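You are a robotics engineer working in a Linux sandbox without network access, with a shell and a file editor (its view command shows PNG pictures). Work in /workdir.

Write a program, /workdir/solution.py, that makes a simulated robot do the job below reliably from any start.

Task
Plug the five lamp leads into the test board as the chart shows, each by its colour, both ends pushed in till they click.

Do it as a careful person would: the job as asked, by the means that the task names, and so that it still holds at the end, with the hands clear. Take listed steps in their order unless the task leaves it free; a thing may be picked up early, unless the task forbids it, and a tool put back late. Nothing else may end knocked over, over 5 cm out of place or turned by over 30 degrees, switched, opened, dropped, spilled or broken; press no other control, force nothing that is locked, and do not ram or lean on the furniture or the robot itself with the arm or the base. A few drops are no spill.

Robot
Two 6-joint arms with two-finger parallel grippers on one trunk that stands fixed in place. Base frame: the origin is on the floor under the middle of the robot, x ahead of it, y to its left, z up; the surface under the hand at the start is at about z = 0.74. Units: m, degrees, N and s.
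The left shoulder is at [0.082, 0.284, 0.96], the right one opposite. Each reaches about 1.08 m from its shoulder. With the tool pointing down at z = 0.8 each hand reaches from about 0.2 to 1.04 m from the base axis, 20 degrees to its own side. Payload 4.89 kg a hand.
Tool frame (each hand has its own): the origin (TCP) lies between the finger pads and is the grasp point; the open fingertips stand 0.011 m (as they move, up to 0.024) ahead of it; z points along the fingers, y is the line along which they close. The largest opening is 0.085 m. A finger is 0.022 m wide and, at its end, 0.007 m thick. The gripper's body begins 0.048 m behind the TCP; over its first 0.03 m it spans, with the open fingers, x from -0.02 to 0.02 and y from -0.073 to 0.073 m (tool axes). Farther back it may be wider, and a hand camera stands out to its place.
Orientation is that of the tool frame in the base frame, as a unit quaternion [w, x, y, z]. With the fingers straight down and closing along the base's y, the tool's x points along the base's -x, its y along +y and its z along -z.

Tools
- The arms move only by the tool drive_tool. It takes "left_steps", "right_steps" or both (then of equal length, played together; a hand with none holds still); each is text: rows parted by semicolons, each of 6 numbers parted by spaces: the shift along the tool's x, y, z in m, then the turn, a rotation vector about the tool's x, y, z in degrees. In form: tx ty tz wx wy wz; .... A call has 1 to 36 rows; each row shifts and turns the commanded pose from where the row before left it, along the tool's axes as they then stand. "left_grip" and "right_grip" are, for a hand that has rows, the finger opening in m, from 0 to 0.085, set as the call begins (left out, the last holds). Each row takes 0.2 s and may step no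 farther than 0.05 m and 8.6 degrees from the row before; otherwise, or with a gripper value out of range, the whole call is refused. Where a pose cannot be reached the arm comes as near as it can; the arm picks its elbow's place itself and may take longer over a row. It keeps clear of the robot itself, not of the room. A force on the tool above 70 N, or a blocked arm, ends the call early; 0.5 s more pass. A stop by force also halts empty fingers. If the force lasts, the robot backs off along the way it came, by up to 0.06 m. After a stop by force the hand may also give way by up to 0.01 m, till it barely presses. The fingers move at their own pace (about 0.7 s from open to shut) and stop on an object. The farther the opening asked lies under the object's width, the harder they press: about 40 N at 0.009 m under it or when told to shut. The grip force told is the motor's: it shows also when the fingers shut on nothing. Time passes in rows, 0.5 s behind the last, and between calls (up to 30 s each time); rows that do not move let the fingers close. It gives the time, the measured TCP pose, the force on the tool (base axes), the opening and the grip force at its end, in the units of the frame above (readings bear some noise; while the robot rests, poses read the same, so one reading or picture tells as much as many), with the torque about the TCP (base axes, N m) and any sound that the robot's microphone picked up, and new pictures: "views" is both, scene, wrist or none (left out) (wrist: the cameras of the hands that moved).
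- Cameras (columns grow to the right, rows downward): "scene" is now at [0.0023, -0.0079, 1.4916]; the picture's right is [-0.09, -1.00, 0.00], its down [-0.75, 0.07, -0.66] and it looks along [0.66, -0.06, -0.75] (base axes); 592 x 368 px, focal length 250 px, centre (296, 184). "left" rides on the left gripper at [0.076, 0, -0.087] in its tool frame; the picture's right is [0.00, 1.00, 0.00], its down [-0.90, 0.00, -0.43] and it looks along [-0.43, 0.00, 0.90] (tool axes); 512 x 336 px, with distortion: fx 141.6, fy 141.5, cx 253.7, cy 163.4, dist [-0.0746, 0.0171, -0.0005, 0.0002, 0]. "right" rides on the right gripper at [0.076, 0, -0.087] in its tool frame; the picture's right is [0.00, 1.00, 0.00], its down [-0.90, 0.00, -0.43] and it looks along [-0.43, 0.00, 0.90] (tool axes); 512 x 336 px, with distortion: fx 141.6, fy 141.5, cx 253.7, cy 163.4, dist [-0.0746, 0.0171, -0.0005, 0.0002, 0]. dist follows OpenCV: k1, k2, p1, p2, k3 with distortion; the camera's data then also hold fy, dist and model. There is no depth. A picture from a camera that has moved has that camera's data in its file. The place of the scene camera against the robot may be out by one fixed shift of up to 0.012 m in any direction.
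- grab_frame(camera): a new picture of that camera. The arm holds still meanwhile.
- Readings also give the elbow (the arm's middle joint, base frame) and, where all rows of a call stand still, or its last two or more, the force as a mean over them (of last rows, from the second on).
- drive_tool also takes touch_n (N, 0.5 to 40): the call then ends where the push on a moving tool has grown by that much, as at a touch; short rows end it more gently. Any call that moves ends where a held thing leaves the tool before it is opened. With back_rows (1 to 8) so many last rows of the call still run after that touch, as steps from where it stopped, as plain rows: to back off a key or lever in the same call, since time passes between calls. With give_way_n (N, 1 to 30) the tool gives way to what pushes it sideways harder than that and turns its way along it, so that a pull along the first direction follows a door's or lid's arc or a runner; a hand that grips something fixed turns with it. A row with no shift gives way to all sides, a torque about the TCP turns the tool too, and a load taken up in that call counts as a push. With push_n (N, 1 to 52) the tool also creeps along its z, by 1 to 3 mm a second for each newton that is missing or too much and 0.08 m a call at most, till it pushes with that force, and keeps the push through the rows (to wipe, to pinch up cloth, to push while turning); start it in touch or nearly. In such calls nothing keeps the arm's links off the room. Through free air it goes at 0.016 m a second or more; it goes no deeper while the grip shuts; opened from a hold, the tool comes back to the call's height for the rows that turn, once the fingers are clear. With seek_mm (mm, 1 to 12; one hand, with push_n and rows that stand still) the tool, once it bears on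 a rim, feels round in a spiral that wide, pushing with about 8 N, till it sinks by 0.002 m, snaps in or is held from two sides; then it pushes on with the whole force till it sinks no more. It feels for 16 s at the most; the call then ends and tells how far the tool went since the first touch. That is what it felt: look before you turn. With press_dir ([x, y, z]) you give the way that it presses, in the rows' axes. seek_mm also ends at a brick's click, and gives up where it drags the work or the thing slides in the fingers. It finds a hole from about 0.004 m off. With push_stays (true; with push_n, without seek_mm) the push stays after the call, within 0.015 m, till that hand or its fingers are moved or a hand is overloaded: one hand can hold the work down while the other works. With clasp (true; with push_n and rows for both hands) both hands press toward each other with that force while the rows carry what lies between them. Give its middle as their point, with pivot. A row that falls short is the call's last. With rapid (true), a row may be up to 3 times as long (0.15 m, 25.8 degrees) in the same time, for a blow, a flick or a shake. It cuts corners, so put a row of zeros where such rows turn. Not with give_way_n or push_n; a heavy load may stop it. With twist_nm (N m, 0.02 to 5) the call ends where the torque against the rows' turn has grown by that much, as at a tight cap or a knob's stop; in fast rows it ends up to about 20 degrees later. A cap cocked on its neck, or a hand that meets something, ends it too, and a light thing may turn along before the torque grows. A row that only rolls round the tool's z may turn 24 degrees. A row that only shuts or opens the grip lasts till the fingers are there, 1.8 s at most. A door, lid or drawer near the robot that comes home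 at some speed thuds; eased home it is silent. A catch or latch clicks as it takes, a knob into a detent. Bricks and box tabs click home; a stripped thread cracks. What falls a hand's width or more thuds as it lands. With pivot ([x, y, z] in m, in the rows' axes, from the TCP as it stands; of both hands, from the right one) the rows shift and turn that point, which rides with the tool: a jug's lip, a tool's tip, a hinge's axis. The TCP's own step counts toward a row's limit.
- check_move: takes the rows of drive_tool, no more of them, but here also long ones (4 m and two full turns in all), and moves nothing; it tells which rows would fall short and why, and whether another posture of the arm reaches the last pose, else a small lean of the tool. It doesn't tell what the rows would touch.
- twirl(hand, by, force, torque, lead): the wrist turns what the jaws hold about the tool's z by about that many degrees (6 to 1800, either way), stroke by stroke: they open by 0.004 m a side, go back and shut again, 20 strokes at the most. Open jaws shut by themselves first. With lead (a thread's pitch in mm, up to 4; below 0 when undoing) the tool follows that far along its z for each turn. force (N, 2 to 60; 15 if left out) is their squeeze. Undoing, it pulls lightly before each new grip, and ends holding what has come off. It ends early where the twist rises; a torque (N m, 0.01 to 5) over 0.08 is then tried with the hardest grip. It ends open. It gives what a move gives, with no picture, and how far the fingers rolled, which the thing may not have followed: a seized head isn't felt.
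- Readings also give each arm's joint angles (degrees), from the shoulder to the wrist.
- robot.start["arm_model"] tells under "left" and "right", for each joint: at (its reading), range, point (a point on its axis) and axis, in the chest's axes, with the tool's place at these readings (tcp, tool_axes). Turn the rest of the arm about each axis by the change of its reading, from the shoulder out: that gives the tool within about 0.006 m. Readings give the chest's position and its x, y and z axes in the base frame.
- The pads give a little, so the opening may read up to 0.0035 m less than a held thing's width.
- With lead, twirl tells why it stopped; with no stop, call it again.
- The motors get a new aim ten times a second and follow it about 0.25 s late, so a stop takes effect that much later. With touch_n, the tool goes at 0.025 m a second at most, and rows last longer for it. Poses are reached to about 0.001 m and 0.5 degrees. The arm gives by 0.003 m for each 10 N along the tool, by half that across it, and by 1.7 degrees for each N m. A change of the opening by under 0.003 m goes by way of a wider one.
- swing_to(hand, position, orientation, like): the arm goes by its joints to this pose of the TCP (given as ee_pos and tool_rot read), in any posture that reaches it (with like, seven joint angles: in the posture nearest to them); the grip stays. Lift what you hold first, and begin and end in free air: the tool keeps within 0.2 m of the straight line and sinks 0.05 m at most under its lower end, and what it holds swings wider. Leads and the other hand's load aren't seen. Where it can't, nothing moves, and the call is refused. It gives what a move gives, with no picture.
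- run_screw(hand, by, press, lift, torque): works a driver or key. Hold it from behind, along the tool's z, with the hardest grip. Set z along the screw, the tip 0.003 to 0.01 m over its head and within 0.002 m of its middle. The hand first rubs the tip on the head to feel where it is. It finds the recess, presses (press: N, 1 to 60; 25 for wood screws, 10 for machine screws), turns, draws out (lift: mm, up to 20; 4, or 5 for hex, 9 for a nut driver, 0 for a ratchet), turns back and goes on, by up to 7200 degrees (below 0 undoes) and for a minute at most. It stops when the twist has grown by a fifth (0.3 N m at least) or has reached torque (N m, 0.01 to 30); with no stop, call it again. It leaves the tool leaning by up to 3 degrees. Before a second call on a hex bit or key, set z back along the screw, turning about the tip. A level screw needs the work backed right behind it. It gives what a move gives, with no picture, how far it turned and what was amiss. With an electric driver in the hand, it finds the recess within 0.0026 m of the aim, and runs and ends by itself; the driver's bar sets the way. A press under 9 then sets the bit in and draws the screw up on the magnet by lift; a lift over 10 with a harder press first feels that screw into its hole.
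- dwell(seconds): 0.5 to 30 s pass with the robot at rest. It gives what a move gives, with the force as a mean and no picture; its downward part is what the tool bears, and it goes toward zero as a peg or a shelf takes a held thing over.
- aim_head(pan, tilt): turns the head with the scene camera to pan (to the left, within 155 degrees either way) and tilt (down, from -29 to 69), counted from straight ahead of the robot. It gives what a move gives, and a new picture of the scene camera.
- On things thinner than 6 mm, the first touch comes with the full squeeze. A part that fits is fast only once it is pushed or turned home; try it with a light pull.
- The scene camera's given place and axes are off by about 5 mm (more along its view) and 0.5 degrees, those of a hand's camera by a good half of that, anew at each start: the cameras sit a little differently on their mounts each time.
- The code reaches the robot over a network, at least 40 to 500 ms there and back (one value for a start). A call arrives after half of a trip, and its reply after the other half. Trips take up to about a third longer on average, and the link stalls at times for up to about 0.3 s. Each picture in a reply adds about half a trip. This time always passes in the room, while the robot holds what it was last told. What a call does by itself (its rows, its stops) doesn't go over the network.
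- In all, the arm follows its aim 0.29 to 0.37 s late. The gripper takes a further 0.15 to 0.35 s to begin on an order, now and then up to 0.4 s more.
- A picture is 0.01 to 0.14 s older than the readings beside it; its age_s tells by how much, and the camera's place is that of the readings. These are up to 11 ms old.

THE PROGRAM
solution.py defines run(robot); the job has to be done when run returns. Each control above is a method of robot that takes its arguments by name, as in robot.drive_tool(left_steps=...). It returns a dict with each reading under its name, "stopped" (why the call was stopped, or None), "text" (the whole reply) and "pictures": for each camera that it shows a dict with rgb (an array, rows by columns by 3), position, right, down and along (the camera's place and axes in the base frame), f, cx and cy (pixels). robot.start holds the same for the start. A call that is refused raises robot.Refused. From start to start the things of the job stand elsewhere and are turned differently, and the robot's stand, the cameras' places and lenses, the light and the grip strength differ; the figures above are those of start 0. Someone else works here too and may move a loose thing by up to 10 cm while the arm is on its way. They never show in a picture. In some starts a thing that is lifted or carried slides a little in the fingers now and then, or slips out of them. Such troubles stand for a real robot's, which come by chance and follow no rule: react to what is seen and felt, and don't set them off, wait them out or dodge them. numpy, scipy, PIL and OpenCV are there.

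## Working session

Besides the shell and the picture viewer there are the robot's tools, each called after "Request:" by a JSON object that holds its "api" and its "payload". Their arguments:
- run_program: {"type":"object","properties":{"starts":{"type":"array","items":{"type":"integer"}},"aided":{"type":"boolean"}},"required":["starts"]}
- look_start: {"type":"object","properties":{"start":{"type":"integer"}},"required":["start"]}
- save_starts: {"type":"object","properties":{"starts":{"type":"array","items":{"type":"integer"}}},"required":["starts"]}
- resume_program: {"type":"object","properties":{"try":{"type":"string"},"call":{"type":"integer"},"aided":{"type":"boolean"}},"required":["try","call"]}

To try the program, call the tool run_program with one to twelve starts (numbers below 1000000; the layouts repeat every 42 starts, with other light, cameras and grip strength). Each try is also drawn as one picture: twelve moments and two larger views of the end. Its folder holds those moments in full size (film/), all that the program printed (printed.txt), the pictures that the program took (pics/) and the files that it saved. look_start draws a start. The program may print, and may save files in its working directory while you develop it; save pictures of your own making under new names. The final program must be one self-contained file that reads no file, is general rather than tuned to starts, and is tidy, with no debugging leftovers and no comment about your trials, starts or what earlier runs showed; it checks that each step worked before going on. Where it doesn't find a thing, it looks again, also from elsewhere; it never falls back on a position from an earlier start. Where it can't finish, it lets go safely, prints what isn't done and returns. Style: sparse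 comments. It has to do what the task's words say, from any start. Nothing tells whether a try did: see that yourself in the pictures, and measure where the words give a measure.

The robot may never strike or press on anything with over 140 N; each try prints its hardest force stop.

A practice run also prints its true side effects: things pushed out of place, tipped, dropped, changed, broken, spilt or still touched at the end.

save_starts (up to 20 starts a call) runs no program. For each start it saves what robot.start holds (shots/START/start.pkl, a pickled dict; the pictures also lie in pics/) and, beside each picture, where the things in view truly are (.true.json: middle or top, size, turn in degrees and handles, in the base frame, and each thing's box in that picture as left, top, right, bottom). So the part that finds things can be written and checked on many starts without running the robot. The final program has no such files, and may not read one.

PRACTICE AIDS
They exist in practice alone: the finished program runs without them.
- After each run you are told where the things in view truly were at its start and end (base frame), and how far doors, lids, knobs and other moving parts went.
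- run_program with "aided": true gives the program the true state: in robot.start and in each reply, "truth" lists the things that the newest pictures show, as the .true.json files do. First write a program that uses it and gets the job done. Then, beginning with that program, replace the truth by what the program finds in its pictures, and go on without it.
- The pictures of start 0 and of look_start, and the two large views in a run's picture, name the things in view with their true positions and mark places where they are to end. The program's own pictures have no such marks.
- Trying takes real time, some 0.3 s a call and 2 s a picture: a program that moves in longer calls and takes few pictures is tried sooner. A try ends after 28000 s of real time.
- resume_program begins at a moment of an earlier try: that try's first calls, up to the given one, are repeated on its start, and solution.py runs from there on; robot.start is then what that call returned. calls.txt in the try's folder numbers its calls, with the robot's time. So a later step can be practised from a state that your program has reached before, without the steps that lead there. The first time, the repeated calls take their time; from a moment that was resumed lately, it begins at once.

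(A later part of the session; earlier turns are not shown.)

Request:
{"api": "run_program", "payload": {"starts": [43,51,56,61,64,71,81,82,44,55,57,69], "aided": true}}

```text
start 43: the program ran to its end; ended at 1032 s after 314 calls; force stops 1, the hardest at 178 N; side effects: none; picture: runs/022_start43/film.png
truly, at the start (base frame, m): red lamp lead middle [0.751, -0.288, 0.744]; red holder plug middle [0.903, -0.287, 0.75], turned -90.0 degrees; red banded flat plug middle [0.601, -0.289, 0.747], turned -90.0 degrees; yellow lamp lead middle [0.741, 0.12, 0.744]; yellow holder plug middle [0.88, 0.179, 0.75], turned -67.0 degrees; yellow banded flat plug middle [0.603, 0.062, 0.747], turned -67.0 degrees; green lamp lead middle [0.82, 0.275, 0.745]; green holder plug middle [0.963, 0.322, 0.75], turned -74.0 degrees; green banded flat plug middle [0.686, 0.21, 0.748], turned -59.0 degrees; blue lamp lead middle [0.887, -0.358, 0.744]; blue holder plug middle [1.028, -0.413, 0.75], turned -111.0 degrees; blue banded flat plug middle [0.747, -0.304, 0.747], turned -111.0 degrees; black lamp lead middle [0.747, 0.272, 0.744]; black holder plug middle [0.896, 0.252, 0.75], turned -95.0 degrees; black banded flat plug middle [0.6, 0.298, 0.747], turned -99.0 degrees; lamp holder middle [0.71, 0.58, 0.76], turned -90.0 degrees
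truly, at the end (base frame, m): red lamp lead middle [0.797, -0.02, 0.859]; red holder plug middle [0.84, 0.04, 0.786], turned 13.0 degrees; red banded flat plug middle [0.736, -0.08, 0.787], turned -90.0 degrees; yellow lamp lead middle [0.801, 0.009, 0.858]; yellow holder plug middle [0.84, -0.02, 0.787], turned -20.0 degrees; yellow banded flat plug middle [0.736, 0.04, 0.787], turned -90.0 degrees; green lamp lead middle [0.796, -0.056, 0.863]; green holder plug middle [0.84, -0.081, 0.786], turned -60.0 degrees; green banded flat plug middle [0.736, -0.02, 0.787], turned -89.0 degrees; blue lamp lead middle [0.795, -0.164, 0.861]; blue holder plug middle [0.84, -0.14, 0.786], turned -120.0 degrees; blue banded flat plug middle [0.736, -0.2, 0.787], turned -89.0 degrees; black lamp lead middle [0.797, -0.16, 0.863]; black holder plug middle [0.84, -0.201, 0.787], turned -120.0 degrees; black banded flat plug middle [0.736, -0.14, 0.787], turned -90.0 degrees
Setback: the right arm was stopped: stopped in row 1 (right hand): the force on the tool passed its limit at 178 N (the readings are from after the stop); the commanded pose is now the measured one.
All five leads are plugged in.
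real 1892 cpu 221

start 51: the program ran to its end; ended at 1091 s after 328 calls; force stops 0; side effects: none; picture: runs/022_start51/film.png
truly, at the start (base frame, m): red lamp lead middle [0.735, -0.475, 0.744]; red holder plug middle [0.882, -0.44, 0.75], turned -76.0 degrees; red banded flat plug middle [0.589, -0.511, 0.747], turned -76.0 degrees; yellow lamp lead middle [0.83, 0.151, 0.75]; yellow holder plug middle [0.972, 0.204, 0.75], turned -66.0 degrees; yellow banded flat plug middle [0.698, 0.082, 0.747], turned -66.0 degrees; green lamp lead middle [0.739, 0.198, 0.744]; green holder plug middle [0.883, 0.244, 0.75], turned -73.0 degrees; green banded flat plug middle [0.596, 0.153, 0.747], turned -73.0 degrees; blue lamp lead middle [0.738, -0.408, 0.744]; blue holder plug middle [0.888, -0.393, 0.75], turned -84.0 degrees; blue banded flat plug middle [0.589, -0.423, 0.747], turned -84.0 degrees; black lamp lead middle [0.701, 0.087, 0.751]; black holder plug middle [0.837, 0.149, 0.75], turned -67.0 degrees; black banded flat plug middle [0.56, 0.032, 0.747], turned -67.0 degrees
truly, at the end (base frame, m): red lamp lead middle [0.747, -0.068, 0.858]; red holder plug middle [0.79, -0.01, 0.786], turned 12.0 degrees; red banded flat plug middle [0.686, -0.13, 0.787], turned -90.0 degrees; yellow lamp lead middle [0.765, -0.01, 0.827]; yellow holder plug middle [0.79, -0.07, 0.786], turned -15.0 degrees; yellow banded flat plug middle [0.687, -0.01, 0.788], turned -90.0 degrees; green lamp lead middle [0.747, -0.105, 0.863]; green holder plug middle [0.79, -0.13, 0.786], turned -62.0 degrees; green banded flat plug middle [0.686, -0.07, 0.787], turned -90.0 degrees; blue lamp lead middle [0.746, -0.213, 0.863]; blue holder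 plug middle [0.79, -0.19, 0.786], turned -103.0 degrees; blue banded flat plug middle [0.686, -0.25, 0.787], turned -90.0 degrees; black lamp lead middle [0.743, -0.22, 0.866]; black holder plug middle [0.79, -0.25, 0.786], turned -106.0 degrees; black banded flat plug middle [0.686, -0.19, 0.787], turned -91.0 degrees; lamp holder middle [0.66, 0.53, 0.76], turned -90.0 degrees
truly, parts that move: brown mailer left inner wall turns from 90 (shut) to 0 (open) degrees: -0 at the start, -0 to -0 on the way, -0 at the end; brown mailer left outer wall turns from 90 (shut) to 0 (open) degrees: -0 at the start, -0 to -0 on the way, -0 at the end; brown mailer left wall top turns from 90 (shut) to 0 (open) degrees: -0 at the start, -0 to -0 on the way, -0 at the end
Setback: the yellow holder plug is not where it was.
All five leads are plugged in.
real 2268 cpu 152

start 56: the program ran to its end; ended at 901 s after 291 calls; force stops 0; side effects: none; picture: runs/022_start56/film.png
truly, at the start (base frame, m): red lamp lead middle [0.638, -0.207, 0.744]; red holder plug middle [0.784, -0.244, 0.75], turned -104.0 degrees; red banded flat plug middle [0.492, -0.171, 0.747], turned -104.0 degrees; yellow lamp lead middle [0.55, 0.215, 0.744]; yellow holder plug middle [0.699, 0.242, 0.75], turned -80.0 degrees; yellow banded flat plug middle [0.403, 0.189, 0.747], turned -80.0 degrees; green lamp lead middle [0.579, 0.424, 0.744]; green holder plug middle [0.728, 0.405, 0.75], turned -97.0 degrees; green banded flat plug middle [0.43, 0.443, 0.747], turned -97.0 degrees; blue lamp lead middle [0.576, -0.148, 0.747]; blue holder plug middle [0.725, -0.136, 0.75], turned -89.0 degrees; blue banded flat plug middle [0.424, -0.139, 0.747], turned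 -89.0 degrees; black lamp lead middle [0.583, 0.346, 0.744]; black holder plug middle [0.732, 0.323, 0.75], turned -99.0 degrees; black banded flat plug middle [0.435, 0.37, 0.747], turned -99.0 degrees; wiring chart middle [0.876, 0.078, 0.873], turned -88.0 degrees
truly, at the end (base frame, m): red lamp lead middle [0.595, 0.082, 0.86]; red holder plug middle [0.64, 0.14, 0.786], turned -1.0 degrees; red banded flat plug middle [0.536, 0.02, 0.787], turned -91.0 degrees; yellow lamp lead middle [0.597, 0.112, 0.859]; yellow holder plug middle [0.64, 0.08, 0.786], turned -80.0 degrees; yellow banded flat plug middle [0.536, 0.14, 0.787], turned -90.0 degrees; green lamp lead middle [0.596, 0.051, 0.864]; green holder plug middle [0.64, 0.02, 0.786], turned -105.0 degrees; green banded flat plug middle [0.536, 0.08, 0.787], turned -90.0 degrees; blue lamp lead middle [0.617, -0.082, 0.822]; blue holder plug middle [0.64, -0.04, 0.786], turned -91.0 degrees; blue banded flat plug middle [0.536, -0.1, 0.787], turned -90.0 degrees; black lamp lead middle [0.593, -0.058, 0.863]; black holder plug middle [0.64, -0.1, 0.786], turned -155.0 degrees; black banded flat plug middle [0.536, -0.04, 0.787], turned -90.0 degrees; lamp holder middle [0.51, 0.68, 0.76], turned -90.0 degrees
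All five leads are plugged in.
real 1680 cpu 154

start 61: the program ran to its end; ended at 947 s after 290 calls; force stops 0; side effects: none; picture: runs/022_start61/film.png
truly, at the start (base frame, m): red lamp lead middle [0.647, -0.333, 0.744]; red holder plug middle [0.794, -0.299, 0.75], turned -77.0 degrees; red banded flat plug middle [0.501, -0.367, 0.747], turned -77.0 degrees; yellow lamp lead middle [0.663, 0.222, 0.744]; yellow holder plug middle [0.814, 0.21, 0.75], turned -94.0 degrees; yellow banded flat plug middle [0.513, 0.232, 0.747], turned -94.0 degrees; green lamp lead middle [0.764, 0.407, 0.752]; green holder plug middle [0.914, 0.396, 0.75], turned -94.0 degrees; green banded flat plug middle [0.614, 0.414, 0.747], turned -94.0 degrees; blue lamp lead middle [0.665, -0.169, 0.744]; blue holder plug middle [0.815, -0.184, 0.75], turned -95.0 degrees; blue banded flat plug middle [0.517, -0.141, 0.747], turned -106.0 degrees; black lamp lead middle [0.691, 0.355, 0.744]; black holder plug middle [0.835, 0.399, 0.75], turned -73.0 degrees; black banded flat plug middle [0.547, 0.311, 0.747], turned -73.0 degrees; lamp holder middle [0.61, 0.68, 0.76], turned -90.0 degrees
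truly, at the end (base frame, m): red lamp lead middle [0.696, 0.082, 0.859]; red holder plug middle [0.74, 0.14, 0.786], turned -25.0 degrees; red banded flat plug middle [0.636, 0.02, 0.787], turned -89.0 degrees; yellow lamp lead middle [0.698, 0.114, 0.859]; yellow holder plug middle [0.74, 0.08, 0.786], turned -81.0 degrees; yellow banded flat plug middle [0.636, 0.14, 0.787], turned -90.0 degrees; green lamp lead middle [0.704, 0.053, 0.862]; green holder plug middle [0.74, 0.02, 0.786], turned -75.0 degrees; green banded flat plug middle [0.636, 0.08, 0.787], turned -90.0 degrees; blue lamp lead middle [0.694, -0.063, 0.863]; blue holder plug middle [0.74, -0.04, 0.786], turned -119.0 degrees; blue banded flat plug middle [0.636, -0.1, 0.787], turned -90.0 degrees; black lamp lead middle [0.694, -0.063, 0.864]; black holder plug middle [0.74, -0.1, 0.786], turned -90.0 degrees; black banded flat plug middle [0.636, -0.04, 0.787], turned -89.0 degrees; lamp holder middle [0.61, 0.68, 0.76], turned -90.0 degrees
truly, parts that move: brown mailer left front ear turns from 90 (shut) to 0 (open) degrees: -0 at the start, -0 to -0 on the way, -0 at the end
All five leads are plugged in.
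real 1697 cpu 148

start 64: the program ran to its end; ended at 926 s after 295 calls; force stops 0; side effects: none; picture: runs/022_start64/film.png
truly, at the start (base frame, m): red lamp lead middle [0.659, -0.385, 0.744]; red holder plug middle [0.809, -0.369, 0.75], turned -84.0 degrees; red banded flat plug middle [0.51, -0.401, 0.747], turned -84.0 degrees; yellow lamp lead middle [0.642, 0.178, 0.744]; yellow holder plug middle [0.789, 0.213, 0.75], turned -77.0 degrees; yellow banded flat plug middle [0.496, 0.143, 0.747], turned -77.0 degrees; green lamp lead middle [0.552, 0.3, 0.744]; green holder plug middle [0.703, 0.292, 0.75], turned -93.0 degrees; green banded flat plug middle [0.402, 0.307, 0.747], turned -93.0 degrees; blue lamp lead middle [0.562, -0.316, 0.744]; blue holder plug middle [0.705, -0.366, 0.75], turned -109.0 degrees; blue banded flat plug middle [0.421, -0.266, 0.747], turned -109.0 degrees; black lamp lead middle [0.657, 0.274, 0.744]; black holder plug middle [0.806, 0.298, 0.75], turned -81.0 degrees; black banded flat plug middle [0.509, 0.25, 0.747], turned -81.0 degrees; dust boot middle [0.62, 0.57, 0.755], turned -90.0 degrees
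truly, at the end (base frame, m): red lamp lead middle [0.596, -0.02, 0.86]; red holder plug middle [0.64, 0.04, 0.786], turned -35.0 degrees; red banded flat plug middle [0.536, -0.08, 0.787], turned -90.0 degrees; yellow lamp lead middle [0.593, 0.015, 0.863]; yellow holder plug middle [0.64, -0.02, 0.786], turned -105.0 degrees; yellow banded flat plug middle [0.536, 0.04, 0.787], turned -90.0 degrees; green lamp lead middle [0.597, -0.051, 0.863]; green holder plug middle [0.64, -0.08, 0.786], turned -107.0 degrees; green banded flat plug middle [0.536, -0.02, 0.787], turned -90.0 degrees; blue lamp lead middle [0.595, -0.165, 0.862]; blue holder plug middle [0.64, -0.14, 0.786], turned -87.0 degrees; blue banded flat plug middle [0.536, -0.2, 0.787], turned -90.0 degrees; black lamp lead middle [0.594, -0.162, 0.864]; black holder plug middle [0.64, -0.201, 0.787], turned -107.0 degrees; black banded flat plug middle [0.536, -0.14, 0.787], turned -90.0 degrees; lamp holder middle [0.51, 0.58, 0.76], turned -90.0 degrees
All five leads are plugged in.
real 1697 cpu 158

start 71: the program ran to its end; ended at 1100 s after 366 calls; force stops 0; side effects: none; picture: runs/022_start71/film.png
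truly, at the start (base frame, m): red lamp lead middle [0.644, -0.404, 0.744]; red holder plug middle [0.795, -0.416, 0.75], turned -94.0 degrees; red banded flat plug middle [0.495, -0.394, 0.748], turned -94.0 degrees; yellow lamp lead middle [0.631, 0.144, 0.744]; yellow holder plug middle [0.776, 0.185, 0.75], turned -74.0 degrees; yellow banded flat plug middle [0.487, 0.102, 0.747], turned -74.0 degrees; green lamp lead middle [0.632, 0.239, 0.744]; green holder plug middle [0.783, 0.258, 0.75], turned -80.0 degrees; green banded flat plug middle [0.486, 0.207, 0.747], turned -80.0 degrees; blue lamp lead middle [0.551, -0.373, 0.744]; blue holder plug middle [0.696, -0.328, 0.75], turned -72.0 degrees; blue banded flat plug middle [0.408, -0.418, 0.747], turned -72.0 degrees; black lamp lead middle [0.545, 0.222, 0.744]; black holder plug middle [0.695, 0.231, 0.75], turned -86.0 degrees; black banded flat plug middle [0.395, 0.212, 0.747], turned -86.0 degrees; wiring chart middle [0.87, -0.12, 0.873], turned -95.0 degrees
truly, at the end (base frame, m): red lamp lead middle [0.585, -0.012, 0.861]; red holder plug middle [0.641, 0.04, 0.787], turned -109.0 degrees; red banded flat plug middle [0.536, -0.08, 0.787], turned -90.0 degrees; yellow lamp lead middle [0.594, 0.011, 0.858]; yellow holder plug middle [0.64, -0.02, 0.786], turned -105.0 degrees; yellow banded flat plug middle [0.536, 0.04, 0.787], turned -89.0 degrees; green lamp lead middle [0.598, -0.049, 0.863]; green holder plug middle [0.64, -0.08, 0.786], turned -45.0 degrees; green banded flat plug middle [0.536, -0.02, 0.787], turned -89.0 degrees; blue lamp lead middle [0.603, -0.168, 0.861]; blue holder plug middle [0.64, -0.14, 0.786], turned -48.0 degrees; blue banded flat plug middle [0.536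, -0.2, 0.787], turned -90.0 degrees; black lamp lead middle [0.595, -0.159, 0.862]; black holder plug middle [0.64, -0.201, 0.786], turned -129.0 degrees; black banded flat plug middle [0.536, -0.14, 0.787], turned -89.0 degrees; lamp holder middle [0.51, 0.58, 0.76], turned -90.0 degrees
All five leads are plugged in.
real 1988 cpu 225

start 81: the program ran to its end; ended at 942 s after 296 calls; force stops 0; side effects: none; picture: runs/022_start81/film.png
truly, at the start (base frame, m): red lamp lead middle [0.643, -0.376, 0.744]; red holder plug middle [0.787, -0.334, 0.75], turned -74.0 degrees; red banded flat plug middle [0.499, -0.419, 0.747], turned -74.0 degrees; yellow lamp lead middle [0.588, 0.193, 0.744]; yellow holder plug middle [0.738, 0.207, 0.75], turned -85.0 degrees; yellow banded flat plug middle [0.438, 0.179, 0.747], turned -85.0 degrees; green lamp lead middle [0.699, 0.36, 0.752]; green holder plug middle [0.849, 0.337, 0.75], turned -97.0 degrees; green banded flat plug middle [0.551, 0.376, 0.747], turned -97.0 degrees; blue lamp lead middle [0.585, -0.26, 0.744]; blue holder plug middle [0.729, -0.304, 0.75], turned -107.0 degrees; blue banded flat plug middle [0.441, -0.215, 0.747], turned -107.0 degrees; black lamp lead middle [0.556, 0.334, 0.744]; black holder plug middle [0.706, 0.354, 0.75], turned -83.0 degrees; black banded flat plug middle [0.407, 0.315, 0.747], turned -83.0 degrees; dust boot middle [0.62, 0.62, 0.755], turned -90.0 degrees
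truly, at the end (base frame, m): red lamp lead middle [0.6, 0.028, 0.859]; red holder plug middle [0.64, 0.09, 0.786], turned 45.0 degrees; red banded flat plug middle [0.536, -0.03, 0.787], turned -91.0 degrees; yellow lamp lead middle [0.595, 0.065, 0.864]; yellow holder plug middle [0.64, 0.03, 0.786], turned -89.0 degrees; yellow banded flat plug middle [0.536, 0.09, 0.787], turned -89.0 degrees; green lamp lead middle [0.604, 0.015, 0.859]; green holder plug middle [0.64, -0.03, 0.786], turned -103.0 degrees; green banded flat plug middle [0.536, 0.03, 0.787], turned -91.0 degrees; blue lamp lead middle [0.597, -0.116, 0.863]; blue holder plug middle [0.64, -0.09, 0.786], turned -90.0 degrees; blue banded flat plug middle [0.536, -0.15, 0.787], turned -91.0 degrees; black lamp lead middle [0.593, -0.113, 0.864]; black holder plug middle [0.64, -0.15, 0.786], turned -93.0 degrees; black banded flat plug middle [0.536, -0.09, 0.787], turned -90.0 degrees; lamp holder middle [0.51, 0.63, 0.76], turned -90.0 degrees
All five leads are plugged in.
real 1706 cpu 152

start 82: the program ran to its end; ended at 1083 s after 331 calls; force stops 0; side effects: none; picture: runs/022_start82/film.png
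truly, at the start (base frame, m): red lamp lead middle [0.66, -0.285, 0.744]; red holder plug middle [0.806, -0.245, 0.75], turned -74.0 degrees; red banded flat plug middle [0.516, -0.325, 0.747], turned -74.0 degrees; yellow lamp lead middle [0.571, 0.313, 0.744]; yellow holder plug middle [0.713, 0.264, 0.75], turned -106.0 degrees; yellow banded flat plug middle [0.429, 0.356, 0.747], turned -102.0 degrees; green lamp lead middle [0.561, 0.486, 0.744]; green holder plug middle [0.712, 0.49, 0.75], turned -88.0 degrees; green banded flat plug middle [0.411, 0.482, 0.747], turned -88.0 degrees; blue lamp lead middle [0.579, -0.2, 0.744]; blue holder plug middle [0.729, -0.185, 0.75], turned -84.0 degrees; blue banded flat plug middle [0.43, -0.215, 0.747], turned -84.0 degrees; black lamp lead middle [0.603, 0.301, 0.746]; black holder plug middle [0.744, 0.355, 0.75], turned -68.0 degrees; black banded flat plug middle [0.459, 0.256, 0.747], turned -75.0 degrees; dust boot middle [0.62, 0.72, 0.755], turned -90.0 degrees
truly, at the end (base frame, m): red lamp lead middle [0.597, 0.129, 0.859]; red holder plug middle [0.64, 0.19, 0.786], turned -26.0 degrees; red banded flat plug middle [0.536, 0.07, 0.787], turned -90.0 degrees; yellow lamp lead middle [0.594, 0.165, 0.864]; yellow holder plug middle [0.64, 0.13, 0.786], turned -88.0 degrees; yellow banded flat plug middle [0.536, 0.19, 0.787], turned -90.0 degrees; green lamp lead middle [0.597, 0.097, 0.863]; green holder plug middle [0.64, 0.07, 0.786], turned -84.0 degrees; green banded flat plug middle [0.536, 0.13, 0.787], turned -90.0 degrees; blue lamp lead middle [0.606, -0.02, 0.861]; blue holder plug middle [0.641, 0.009, 0.787], turned -29.0 degrees; blue banded flat plug middle [0.536, -0.05, 0.787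], turned -90.0 degrees; black lamp lead middle [0.595, -0.011, 0.862]; black holder plug middle [0.641, -0.051, 0.787], turned -125.0 degrees; black banded flat plug middle [0.536, 0.01, 0.787], turned -89.0 degrees; lamp holder middle [0.51, 0.73, 0.76], turned -90.0 degrees
truly, parts that move: brown mailer left inner wall turns from 90 (shut) to 0 (open) degrees: -0 at the start, -0 to -0 on the way, -0 at the end; brown mailer left front ear turns from 90 (shut) to 0 (open) degrees: -0 at the start, -0 to -0 on the way, -0 at the end
All five leads are plugged in.
real 1922 cpu 163

start 44: the program ran to its end; ended at 1063 s after 314 calls; force stops 0; side effects: none; picture: runs/022_start44/film.png
truly, at the start (base frame, m): red lamp lead middle [0.71, -0.394, 0.744]; red holder plug middle [0.861, -0.38, 0.75], turned -85.0 degrees; red banded flat plug middle [0.561, -0.408, 0.747], turned -85.0 degrees; yellow lamp lead middle [0.72, 0.188, 0.744]; yellow holder plug middle [0.87, 0.17, 0.75], turned -97.0 degrees; yellow banded flat plug middle [0.571, 0.205, 0.747], turned -97.0 degrees; green lamp lead middle [0.798, 0.325, 0.744]; green holder plug middle [0.942, 0.37, 0.75], turned -73.0 degrees; green banded flat plug middle [0.655, 0.28, 0.748], turned -73.0 degrees; blue lamp lead middle [0.712, -0.199, 0.747]; blue holder plug middle [0.863, -0.223, 0.75], turned -103.0 degrees; blue banded flat plug middle [0.57, -0.154, 0.747], turned -104.0 degrees; black lamp lead middle [0.682, 0.303, 0.744]; black holder plug middle [0.826, 0.259, 0.75], turned -107.0 degrees; black banded flat plug middle [0.539, 0.347, 0.747], turned -107.0 degrees
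truly, at the end (base frame, m): red lamp lead middle [0.724, 0.051, 0.846]; red holder plug middle [0.79, 0.09, 0.786], turned -160.0 degrees; red banded flat plug middle [0.686, -0.03, 0.787], turned -90.0 degrees; yellow lamp lead middle [0.742, 0.046, 0.861]; yellow holder plug middle [0.79, 0.03, 0.786], turned -75.0 degrees; yellow banded flat plug middle [0.686, 0.09, 0.787], turned -90.0 degrees; green lamp lead middle [0.747, -0.003, 0.864]; green holder plug middle [0.79, -0.03, 0.786], turned -62.0 degrees; green banded flat plug middle [0.686, 0.03, 0.787], turned -90.0 degrees; blue lamp lead middle [0.751, -0.14, 0.859]; blue holder plug middle [0.79, -0.09, 0.786], turned -150.0 degrees; blue banded flat plug middle [0.686, -0.15, 0.787], turned -90.0 degrees; black lamp lead middle [0.75, -0.117, 0.862]; black holder plug middle [0.79, -0.15, 0.786], turned -145.0 degrees; black banded flat plug middle [0.686, -0.09, 0.787], turned -90.0 degrees; lamp holder middle [0.66, 0.63, 0.76], turned -90.0 degrees
All five leads are plugged in.
real 1918 cpu 174

start 55: the program ran to its end; ended at 1037 s after 305 calls; force stops 0; side effects: none; picture: runs/022_start55/film.png
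truly, at the start (base frame, m): red lamp lead middle [0.69, -0.323, 0.744]; red holder plug middle [0.841, -0.325, 0.75], turned -91.0 degrees; red banded flat plug middle [0.54, -0.321, 0.747], turned -91.0 degrees; yellow lamp lead middle [0.611, 0.269, 0.744]; yellow holder plug middle [0.762, 0.28, 0.75], turned -95.0 degrees; yellow banded flat plug middle [0.468, 0.227, 0.747], turned -70.0 degrees; green lamp lead middle [0.608, 0.41, 0.744]; green holder plug middle [0.759, 0.422, 0.75], turned -86.0 degrees; green banded flat plug middle [0.459, 0.398, 0.747], turned -86.0 degrees; blue lamp lead middle [0.609, -0.255, 0.744]; blue holder plug middle [0.759, -0.27, 0.75], turned -95.0 degrees; blue banded flat plug middle [0.46, -0.241, 0.747], turned -95.0 degrees; black lamp lead middle [0.583, 0.26, 0.746]; black holder plug middle [0.728, 0.216, 0.75], turned -108.0 degrees; black banded flat plug middle [0.438, 0.297, 0.747], turned -103.0 degrees; dust boot middle [0.67, 0.67, 0.755], turned -90.0 degrees
truly, at the end (base frame, m): red lamp lead middle [0.629, 0.095, 0.856]; red holder plug middle [0.69, 0.14, 0.786], turned -144.0 degrees; red banded flat plug middle [0.586, 0.02, 0.787], turned -89.0 degrees; yellow lamp lead middle [0.643, 0.101, 0.864]; yellow holder plug middle [0.69, 0.079, 0.787], turned -89.0 degrees; yellow banded flat plug middle [0.586, 0.14, 0.787], turned -90.0 degrees; green lamp lead middle [0.647, 0.045, 0.865]; green holder plug middle [0.69, 0.02, 0.786], turned -76.0 degrees; green banded flat plug middle [0.586, 0.08, 0.788], turned -90.0 degrees; blue lamp lead middle [0.645, -0.06, 0.861]; blue holder plug middle [0.69, -0.04, 0.786], turned -91.0 degrees; blue banded flat plug middle [0.586, -0.1, 0.787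], turned -90.0 degrees; black lamp lead middle [0.643, -0.062, 0.863]; black holder plug middle [0.691, -0.101, 0.787], turned -91.0 degrees; black banded flat plug middle [0.586, -0.04, 0.787], turned -91.0 degrees; lamp holder middle [0.56, 0.68, 0.76], turned -90.0 degrees
All five leads are plugged in.
real 1791 cpu 152

start 57: the program ran to its end; ended at 985 s after 307 calls; force stops 0; side effects: none; picture: runs/022_start57/film.png
truly, at the start (base frame, m): red lamp lead middle [0.808, -0.429, 0.744]; red holder plug middle [0.959, -0.427, 0.75], turned -89.0 degrees; red banded flat plug middle [0.658, -0.432, 0.747], turned -89.0 degrees; yellow lamp lead middle [0.795, 0.172, 0.744]; yellow holder plug middle [0.945, 0.194, 0.75], turned -82.0 degrees; yellow banded flat plug middle [0.647, 0.15, 0.747], turned -82.0 degrees; green lamp lead middle [0.771, 0.282, 0.744]; green holder plug middle [0.921, 0.269, 0.75], turned -95.0 degrees; green banded flat plug middle [0.622, 0.295, 0.747], turned -95.0 degrees; blue lamp lead middle [0.704, -0.344, 0.744]; blue holder plug middle [0.855, -0.337, 0.75], turned -87.0 degrees; blue banded flat plug middle [0.554, -0.351, 0.747], turned -88.0 degrees; black lamp lead middle [0.687, 0.254, 0.744]; black holder plug middle [0.832, 0.218, 0.75], turned -107.0 degrees; black banded flat plug middle [0.544, 0.304, 0.747], turned -107.0 degrees; lamp holder middle [0.66, 0.58, 0.76], turned -90.0 degrees
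truly, at the end (base frame, m): red lamp lead middle [0.748, -0.021, 0.859]; red holder plug middle [0.79, 0.04, 0.786], turned 14.0 degrees; red banded flat plug middle [0.686, -0.08, 0.787], turned -90.0 degrees; yellow lamp lead middle [0.745, 0.012, 0.862]; yellow holder plug middle [0.79, -0.02, 0.786], turned -60.0 degrees; yellow banded flat plug middle [0.686, 0.04, 0.787], turned -91.0 degrees; green lamp lead middle [0.748, -0.062, 0.861]; green holder plug middle [0.79, -0.08, 0.786], turned -17.0 degrees; green banded flat plug middle [0.686, -0.02, 0.787], turned -90.0 degrees; blue lamp lead middle [0.74, -0.152, 0.858]; blue holder plug middle [0.79, -0.14, 0.786], turned -107.0 degrees; blue banded flat plug middle [0.686, -0.2, 0.787], turned -90.0 degrees; black lamp lead middle [0.743, -0.177, 0.865]; black holder plug middle [0.79, -0.201, 0.787], turned -105.0 degrees; black banded flat plug middle [0.686, -0.14, 0.787], turned -90.0 degrees; coiled holder lead middle [0.67, -0.7, 0.749], turned -60.0 degrees
truly, parts that move: brown mailer left inner wall turns from 90 (shut) to 0 (open) degrees: -0 at the start, -0 to -0 on the way, -0 at the end
Setback: the blue flat plug slipped out of the fingers.
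All five leads are plugged in.
real 1718 cpu 156

start 69: the program ran to its end; ended at 998 s after 298 calls; force stops 0; side effects: none; picture: runs/022_start69/film.png
truly, at the start (base frame, m): red lamp lead middle [0.563, -0.288, 0.744]; red holder plug middle [0.714, -0.302, 0.75], turned -95.0 degrees; red banded flat plug middle [0.414, -0.275, 0.747], turned -95.0 degrees; yellow lamp lead middle [0.587, 0.259, 0.744]; yellow holder plug middle [0.738, 0.272, 0.75], turned -85.0 degrees; yellow banded flat plug middle [0.438, 0.246, 0.747], turned -85.0 degrees; green lamp lead middle [0.683, 0.349, 0.745]; green holder plug middle [0.835, 0.357, 0.75], turned -84.0 degrees; green banded flat plug middle [0.535, 0.328, 0.747], turned -84.0 degrees; blue lamp lead middle [0.544, -0.199, 0.744]; blue holder plug middle [0.694, -0.178, 0.75], turned -82.0 degrees; blue banded flat plug middle [0.396, -0.22, 0.747], turned -82.0 degrees; black lamp lead middle [0.624, 0.341, 0.744]; black holder plug middle [0.776, 0.342, 0.75], turned -88.0 degrees; black banded flat plug middle [0.475, 0.333, 0.747], turned -88.0 degrees; dust boot middle [0.62, 0.67, 0.755], turned -90.0 degrees
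truly, at the end (base frame, m): red lamp lead middle [0.583, 0.091, 0.859]; red holder plug middle [0.64, 0.14, 0.786], turned -120.0 degrees; red banded flat plug middle [0.536, 0.02, 0.787], turned -91.0 degrees; yellow lamp lead middle [0.598, 0.106, 0.862]; yellow holder plug middle [0.64, 0.08, 0.786], turned -91.0 degrees; yellow banded flat plug middle [0.536, 0.14, 0.787], turned -90.0 degrees; green lamp lead middle [0.597, 0.052, 0.863]; green holder plug middle [0.64, 0.02, 0.786], turned -59.0 degrees; green banded flat plug middle [0.536, 0.08, 0.787], turned -90.0 degrees; blue lamp lead middle [0.597, -0.061, 0.86]; blue holder plug middle [0.64, -0.04, 0.786], turned -90.0 degrees; blue banded flat plug middle [0.536, -0.1, 0.787], turned -90.0 degrees; black lamp lead middle [0.598, -0.059, 0.862]; black holder plug middle [0.641, -0.1, 0.787], turned -90.0 degrees; black banded flat plug middle [0.536, -0.04, 0.787], turned -90.0 degrees; lamp holder middle [0.51, 0.68, 0.76], turned -90.0 degrees
All five leads are plugged in.
real 1777 cpu 179
```

```bash
cd /workdir/runs/022_start43; grep -n "178" log.txt trace.txt | grep -i "limit" | cut -c1-400; n=$(grep -n "passed its limit" log.txt | head -1 | cut -d: -f1); sed -n "$((n-14)),$((n+8))p" log.txt | cut -c1-330; grep -B14 -A8 "passed its" trace.txt | cut -c1-260
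```

```text
log.txt:47:47 blue_flat drive_tool {'right_grip': 0.0} right rows 5 t 184.1 [0.7795, -0.2902, 0.7911] F [1.1, 0.7, 0.6] gap 0.0303/0.1 J [-5.9, 74.0, 0.0, 23.6, 52.3, 73.4, 10.5] stopped in row 1 (right hand): the force on the tool passed its limit at 178 N (the readings are from after the stop); the commanded pose is now the measured one 
trace.txt:4:Setback: the right arm was stopped: stopped in row 1 (right hand): the force on the tool passed its limit at 178 N (the readings are from after the stop); the commanded pose is now the measured one.
33 survey drive_tool {'right_grip': 0.085} right rows 10 t 126.2 [0.7325, -0.3556, 0.8557] F [-0.3, -0.9, 0.3] gap 0.0851/0.1 J [-3.0, 39.8, 0.0, 76.8, 104.1, 98.1, -32.2]  
34 survey grab_frame {'camera': 'right'}
35 scene drive_tool {'right_grip': 0.085} right rows 15 t 137.1 [0.4201, -0.6596, 1.0987] F [-0.2, -0.4, -0.2] gap 0.0851/0.1 J [-51.9, -10.9, 0.0, 106.3, 95.5, 89.6, -51.9]  
36 scene grab_frame {'camera': 'scene'}
37 locate_blue_flat drive_tool {'right_grip': 0.085} right rows 17 t 141.9 [0.7964, -0.3134, 0.7954] F [-0.2, -0.2, 0.1] gap 0.0851/0.2 J [-5.3, 50.2, 0.0, 67.5, 106.1, 80.4, -6.6]  
38 locate_blue_flat grab_frame {'camera': 'right'}
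39 locate_blue_flat drive_tool {'right_grip': 0.085} right rows 14 t 146.6 [0.761, -0.3332, 0.8009] F [0.0, 1.4, -0.1] gap 0.0851/0.1 J [-0.2, 46.4, 0.0, 74.2, 110.2, 100.6, 90.9]  
40 locate_blue_flat grab_frame {'camera': 'right'}
41  drive_tool {'right_grip': 0.085} right rows 8 t 173.9 [0.8479, -0.3952, 0.8251] F [0.2, 0.0, -0.3] gap 0.0851/0.1 J [-12.4, 46.6, 0.0, 74.4, 125.9, 75.7, 108.2]  
42  grab_frame {'camera': 'right'}
43 blue_flat drive_tool {'right_grip': 0.038} right rows 15 t 178.5 [0.7654, -0.3098, 0.811] F [0.0, 0.3, 0.1] gap 0.0381/0.1 J [-6.0, 73.4, 0.0, 22.0, 47.9, 78.4, 10.3]  
44 blue_flat grab_frame {'camera': 'right'}
45 blue_flat drive_tool {'touch_n': 10} right rows 4 t 181.2 [0.7662, -0.3108, 0.7825] F [0.3, -0.1, -0.8] gap 0.0381/0.1 J [-6.0, 74.8, 0.0, 23.3, 50.5, 78.4, 10.3]  
46 blue_flat drive_tool {'touch_n': 10} right rows 5 t 182.9 [0.7651, -0.3101, 0.765] F [-1.2, -0.1, 0.0] gap 0.0381/0.0 J [-6.0, 75.4, 0.0, 24.7, 52.5, 78.4, 10.4]  
47 blue_flat drive_tool {'right_grip': 0.0} right rows 5 t 184.1 [0.7795, -0.2902, 0.7911] F [1.1, 0.7, 0.6] gap 0.0303/0.1 J [-5.9, 74.0, 0.0, 23.6, 52.3, 73.4, 10.5] stopped in row 1 (right hand): the force on the tool passed its limit at 178 N (the readings are from after the stop); the commanded pose is now the measured one 
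48 blue_flat drive_tool {'right_grip': 0.04} right rows 4 t 185.5 [0.7787, -0.2913, 0.789] F [0.4, -0.3, 0.1] gap 0.041/0.2 J [-6.1, 74.1, 0.0, 23.8, 52.3, 73.2, 10.4]  
49 blue_flat drive_tool {} right rows 4 t 187.1 [0.7791, -0.2912, 0.8091] F [0.2, 0.6, 0.0] gap 0.041/0.1 J [-6.1, 73.3, 0.0, 22.5, 50.1, 73.2, 10.4]  
50 scene drive_tool {'right_grip': 0.085} right rows 17 t 191.2 [0.4181, -0.6602, 1.097] F [-0.5, -0.6, -0.2] gap 0.0852/0.2 J [-52.0, -10.8, 0.0, 106.4, 95.3, 89.8, -51.8]  
51 scene grab_frame {'camera': 'scene'}
52 locate_blue_flat drive_tool {'right_grip': 0.085} right rows 17 t 196.0 [0.7961, -0.3139, 0.7949] F [-0.8, -0.7, 0.2] gap 0.0852/0.0 J [-5.5, 50.2, 0.0, 67.6, 106.0, 79.9, -6.3]  
53 locate_blue_flat grab_frame {'camera': 'right'}
54 locate_blue_flat drive_tool {'right_grip': 0.085} right rows 14 t 200.7 [0.7838, -0.3047, 0.8011] F [-0.2, 0.5, -0.1] gap 0.0852/0.0 J [1.8, 50.2, 0.0, 66.8, 105.6, 99.9, 93.0]  
55 locate_blue_flat grab_frame {'camera': 'right'}
[42 174 477 78] on top blue {'red': np.float64(0.0)} 0.962 1.0
[42 174 478 78] PLAN blue flat at [-0.029 -0.225 -0.033] [158.   1.  -0.] err [-0.1 -0.3 -0.8] right roll 0 slant 40 cam 1 c0 lean -180 trail -100.0 SEAT
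[44 178 484 79] hover ('blue', 'flat') 0.691 [-0.0005 -0.0002  0.0003]
Setback: the right arm was stopped: stopped in row 1 (right hand): the force on the tool passed its limit at 178 N (the readings are from after the stop); the commanded pose is now the measured one.
[57 230 580 107] on top blue {'red': np.float64(0.0)} 0.955 1.0
[57 230 580 108] PLAN blue flat at [-0.005 -0.194 -0.031] [130.   2. -10.] err [-0.2 -0.2 -0.2] right roll 0 slant 35 cam 1 c4 lean -180 trail -100.0 SEAT
[59 233 585 108] hover ('blue', 'flat') 0.629 [-0.0004 -0.0002  0.    ]
[62 240 592 108] gap 0.023 0.022
[70 261 637 108] in hand ('blue', 'flat') -1.0 0.61
[73 272 657 108] push snap [ 0.7169 -0.2002  0.8061] [-2.7, 0.6, 1.7] : it sank and bears again, or is held fro
[73 272 657 108] depth [-2.6139  0.2186 -2.446 ]
[81 290 689 120] PLAN blue holder at [-0.015 -0.298 -0.028] [-128.   10.   -0.] err [ 0.3  0.2 -0.5] right roll 0 slant 35 cam 1 c0 lean -75 trail None SEAT
```

```bash
cd /workdir/dev; cat tr.py; cat vv.py; python tr.py 022_start43 blue 36 60; python tr.py 022_start43 red 36 60; sed -n 44,49p ../runs/022_start43/calls.txt | cut -c1-700; ls ../runs/022_start43 ../runs/022_start43/film
```

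```text
import sys,glob,pickle,numpy as np
# tr.py run name-part n0 n1 : truth of a thing in each picture
d,name,a,b=sys.argv[1:5]
for f in sorted(glob.glob(f'/workdir/runs/{d}/v*.pkl')):
    n=int(f.split('/')[-1][1:4])
    if int(a)<=n<=int(b):
        r=pickle.load(open(f,'rb'))
        print(n,r['cam'],r['tag'],[(t['name'].split()[-2],t['centre'],t.get('yaw'),t.get('tilt')) for t in r['truth'] or [] if t['name'].startswith(name) and 'plug' in t['name']])
from lib import *
# vv.py cols scale run:n,n,n run:n ...
ims=[]; sc=float(sys.argv[2])
for a in sys.argv[3:]:
    d,ns=a.split(':')
    for n in ns.split(','):
        v=loadview(glob.glob(f'/workdir/runs/{d}/v{int(n):03d}_*.pkl')[0]); im=v.rgb
        if v.hand=='scene':
            S=pickle.load(open(sorted(glob.glob(f'/workdir/runs/{d}/state*.pkl'))[0],'rb')); c=v.project(S['board'][0]).astype(int)
            im=cv2.resize(np.pad(im,((200,200),(200,200),(0,0)))[c[1]+200-75:c[1]+200+60,c[0]+200-88:c[0]+200+88],None,fx=2,fy=2,interpolation=cv2.INTER_CUBIC)
        else: im=im[:270,80:432]
        im=cv2.resize(np.clip(im,0,255).astype(np.uint8),None,fx=sc,fy=sc,interpolation=cv2.INTER_CUBIC); cv2.putText(im,d[4:]+' '+n+' '+v.rec['tag'],(4,16),0,0.5,(255,0,255),2); ims.append(im)
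save(ims,int(sys.argv[1]))
36 scene scene [('flat', [0.747, -0.304, 0.747], -111.0, 90)]
38 right locate_blue_flat [('flat', [0.747, -0.304, 0.747], -111.0, 90)]
40 right locate_blue_flat [('holder', [1.028, -0.413, 0.75], -111.0, 90), ('flat', [0.747, -0.304, 0.747], -111.0, 90)]
42 right  [('holder', [1.028, -0.413, 0.75], -111.0, 90), ('flat', [0.747, -0.304, 0.747], -111.0, 90)]
44 right blue_flat [('flat', [0.747, -0.304, 0.747], -111.0, 90)]
51 scene scene [('flat', [0.772, -0.271, 0.749], -139.0, 90)]
53 right locate_blue_flat [('flat', [0.772, -0.271, 0.749], -139.0, 90)]
55 right locate_blue_flat [('holder', [1.022, -0.427, 0.75], -104.0, 90), ('flat', [0.772, -0.271, 0.749], -139.0, 90)]
57 right blue_flat [('holder', [1.022, -0.427, 0.75], -104.0, 90), ('flat', [0.772, -0.271, 0.749], -139.0, 90)]
59 right blue_flat [('flat', [0.772, -0.271, 0.749], -139.0, 90)]
36 scene scene [('holder', [0.903, -0.287, 0.75], -90.0, 90), ('flat', [0.601, -0.289, 0.747], -90.0, 90)]
38 right locate_blue_flat [('holder', [0.903, -0.287, 0.75], -90.0, 90), ('flat', [0.601, -0.289, 0.747], -90.0, 90)]
40 right locate_blue_flat [('holder', [0.903, -0.287, 0.75], -90.0, 90), ('flat', [0.601, -0.289, 0.747], -90.0, 90)]
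42 right  [('holder', [0.903, -0.287, 0.75], -90.0, 90), ('flat', [0.601, -0.289, 0.747], -90.0, 90)]
44 right blue_flat [('holder', [0.903, -0.287, 0.75], -90.0, 90), ('flat', [0.601, -0.289, 0.747], -90.0, 90)]
51 scene scene [('holder', [0.888, -0.345, 0.75], -120.0, 90), ('flat', [0.602, -0.291, 0.747], -83.0, 90)]
53 right locate_blue_flat [('holder', [0.888, -0.345, 0.75], -120.0, 90), ('flat', [0.602, -0.291, 0.747], -83.0, 90)]
55 right locate_blue_flat [('holder', [0.888, -0.345, 0.75], -120.0, 90), ('flat', [0.602, -0.291, 0.747], -83.0, 90)]
57 right blue_flat [('holder', [0.888, -0.345, 0.75], -120.0, 90), ('flat', [0.602, -0.291, 0.747], -83.0, 90)]
59 right blue_flat [('holder', [0.888, -0.345, 0.75], -120.0, 90), ('flat', [0.602, -0.291, 0.747], -83.0, 90)]
44 178.5 s grab_frame
45 181.2 s drive_tool
46 182.9 s drive_tool
47 184.1 s drive_tool
48 185.5 s drive_tool
49 187.1 s drive_tool
../runs/022_start43:
calls.txt
film
film.png
fits.txt
log.txt
pics
printed.txt
solution.py
start.pkl
state034.pkl
state049.pkl
state075.pkl
state097.pkl
state105.pkl
state131.pkl
state153.pkl
state181.pkl
state203.pkl
state229.pkl
state251.pkl
state279.pkl
trace.txt
v003_scene.pkl
v005_left.pkl
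v007_left.pkl
v010_left.pkl
v012_left.pkl
v015_right.pkl
v017_right.pkl
v019_right.pkl
v021_right.pkl
v023_scene.pkl
v025_left.pkl
v027_left.pkl
v029_left.pkl
v032_right.pkl
v034_right.pkl
v036_scene.pkl
v038_right.pkl
v040_right.pkl
v042_right.pkl
v044_right.pkl
v051_scene.pkl
v053_right.pkl
v055_right.pkl
v057_right.pkl
v059_right.pkl
v070_right.pkl
v077_scene.pkl
v079_right.pkl
v081_right.pkl
v083_right.pkl
v092_right.pkl
v099_scene.pkl
v101_left.pkl
v103_left.pkl
v105_left.pkl
v107_scene.pkl
v109_left.pkl
v111_left.pkl
v113_left.pkl
v115_left.pkl
v126_left.pkl
v133_scene.pkl
v135_left.pkl
v137_left.pkl
v139_left.pkl
v148_left.pkl
v155_scene.pkl
v157_left.pkl
v159_left.pkl
v161_left.pkl
v163_left.pkl
v176_left.pkl
v183_scene.pkl
v185_right.pkl
v187_right.pkl
v189_right.pkl
v198_right.pkl
v205_scene.pkl
v207_left.pkl
v209_left.pkl
v211_left.pkl
v213_left.pkl
v224_left.pkl
v231_scene.pkl
v233_left.pkl
v235_left.pkl
v237_left.pkl
v246_left.pkl
v253_scene.pkl
v255_right.pkl
v257_right.pkl
v259_right.pkl
v261_right.pkl
v274_right.pkl
v281_scene.pkl
v283_left.pkl
v285_left.pkl
v287_left.pkl
v296_left.pkl
v304_left.pkl
v307_left.pkl
v310_right.pkl
v313_left.pkl

../runs/022_start43/film:
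00_0s.png
01_44s.png
02_71s.png
03_137s.png
04_246s.png
05_304s.png
06_405s.png
07_492s.png
08_659s.png
09_842s.png
10_915s.png
11_1032s.png
```

```bash
cd /workdir/dev; python vv.py 2 1.9 022_start43:38,40,44,53; grep -n "def save" -A8 lib.py
```

```text
12:def save(ims,cols,out='/workdir/dev/m.png',sc=1):
13-    ims=[np.clip(i,0,255).astype(np.uint8) for i in ims]
14-    ims=[np.dstack([i]*3) if i.ndim==2 else i for i in ims]
15-    if sc!=1: ims=[cv2.resize(i,None,fx=sc,fy=sc,interpolation=cv2.INTER_CUBIC) for i in ims]
16-    H=max(i.shape[0] for i in ims);W=max(i.shape[1] for i in ims)
17-    ims=[np.pad(i,((0,H-i.shape[0]),(0,W-i.shape[1]),(0,0))) for i in ims]
18-    while len(ims)%cols: ims.append(ims[0]*0)
19-    cv2.imwrite(out,np.vstack([np.hstack(ims[i:i+cols]) for i in range(0,len(ims),cols)])[...,::-1])
20-def runviews(d,tag=None,fix=None):
```

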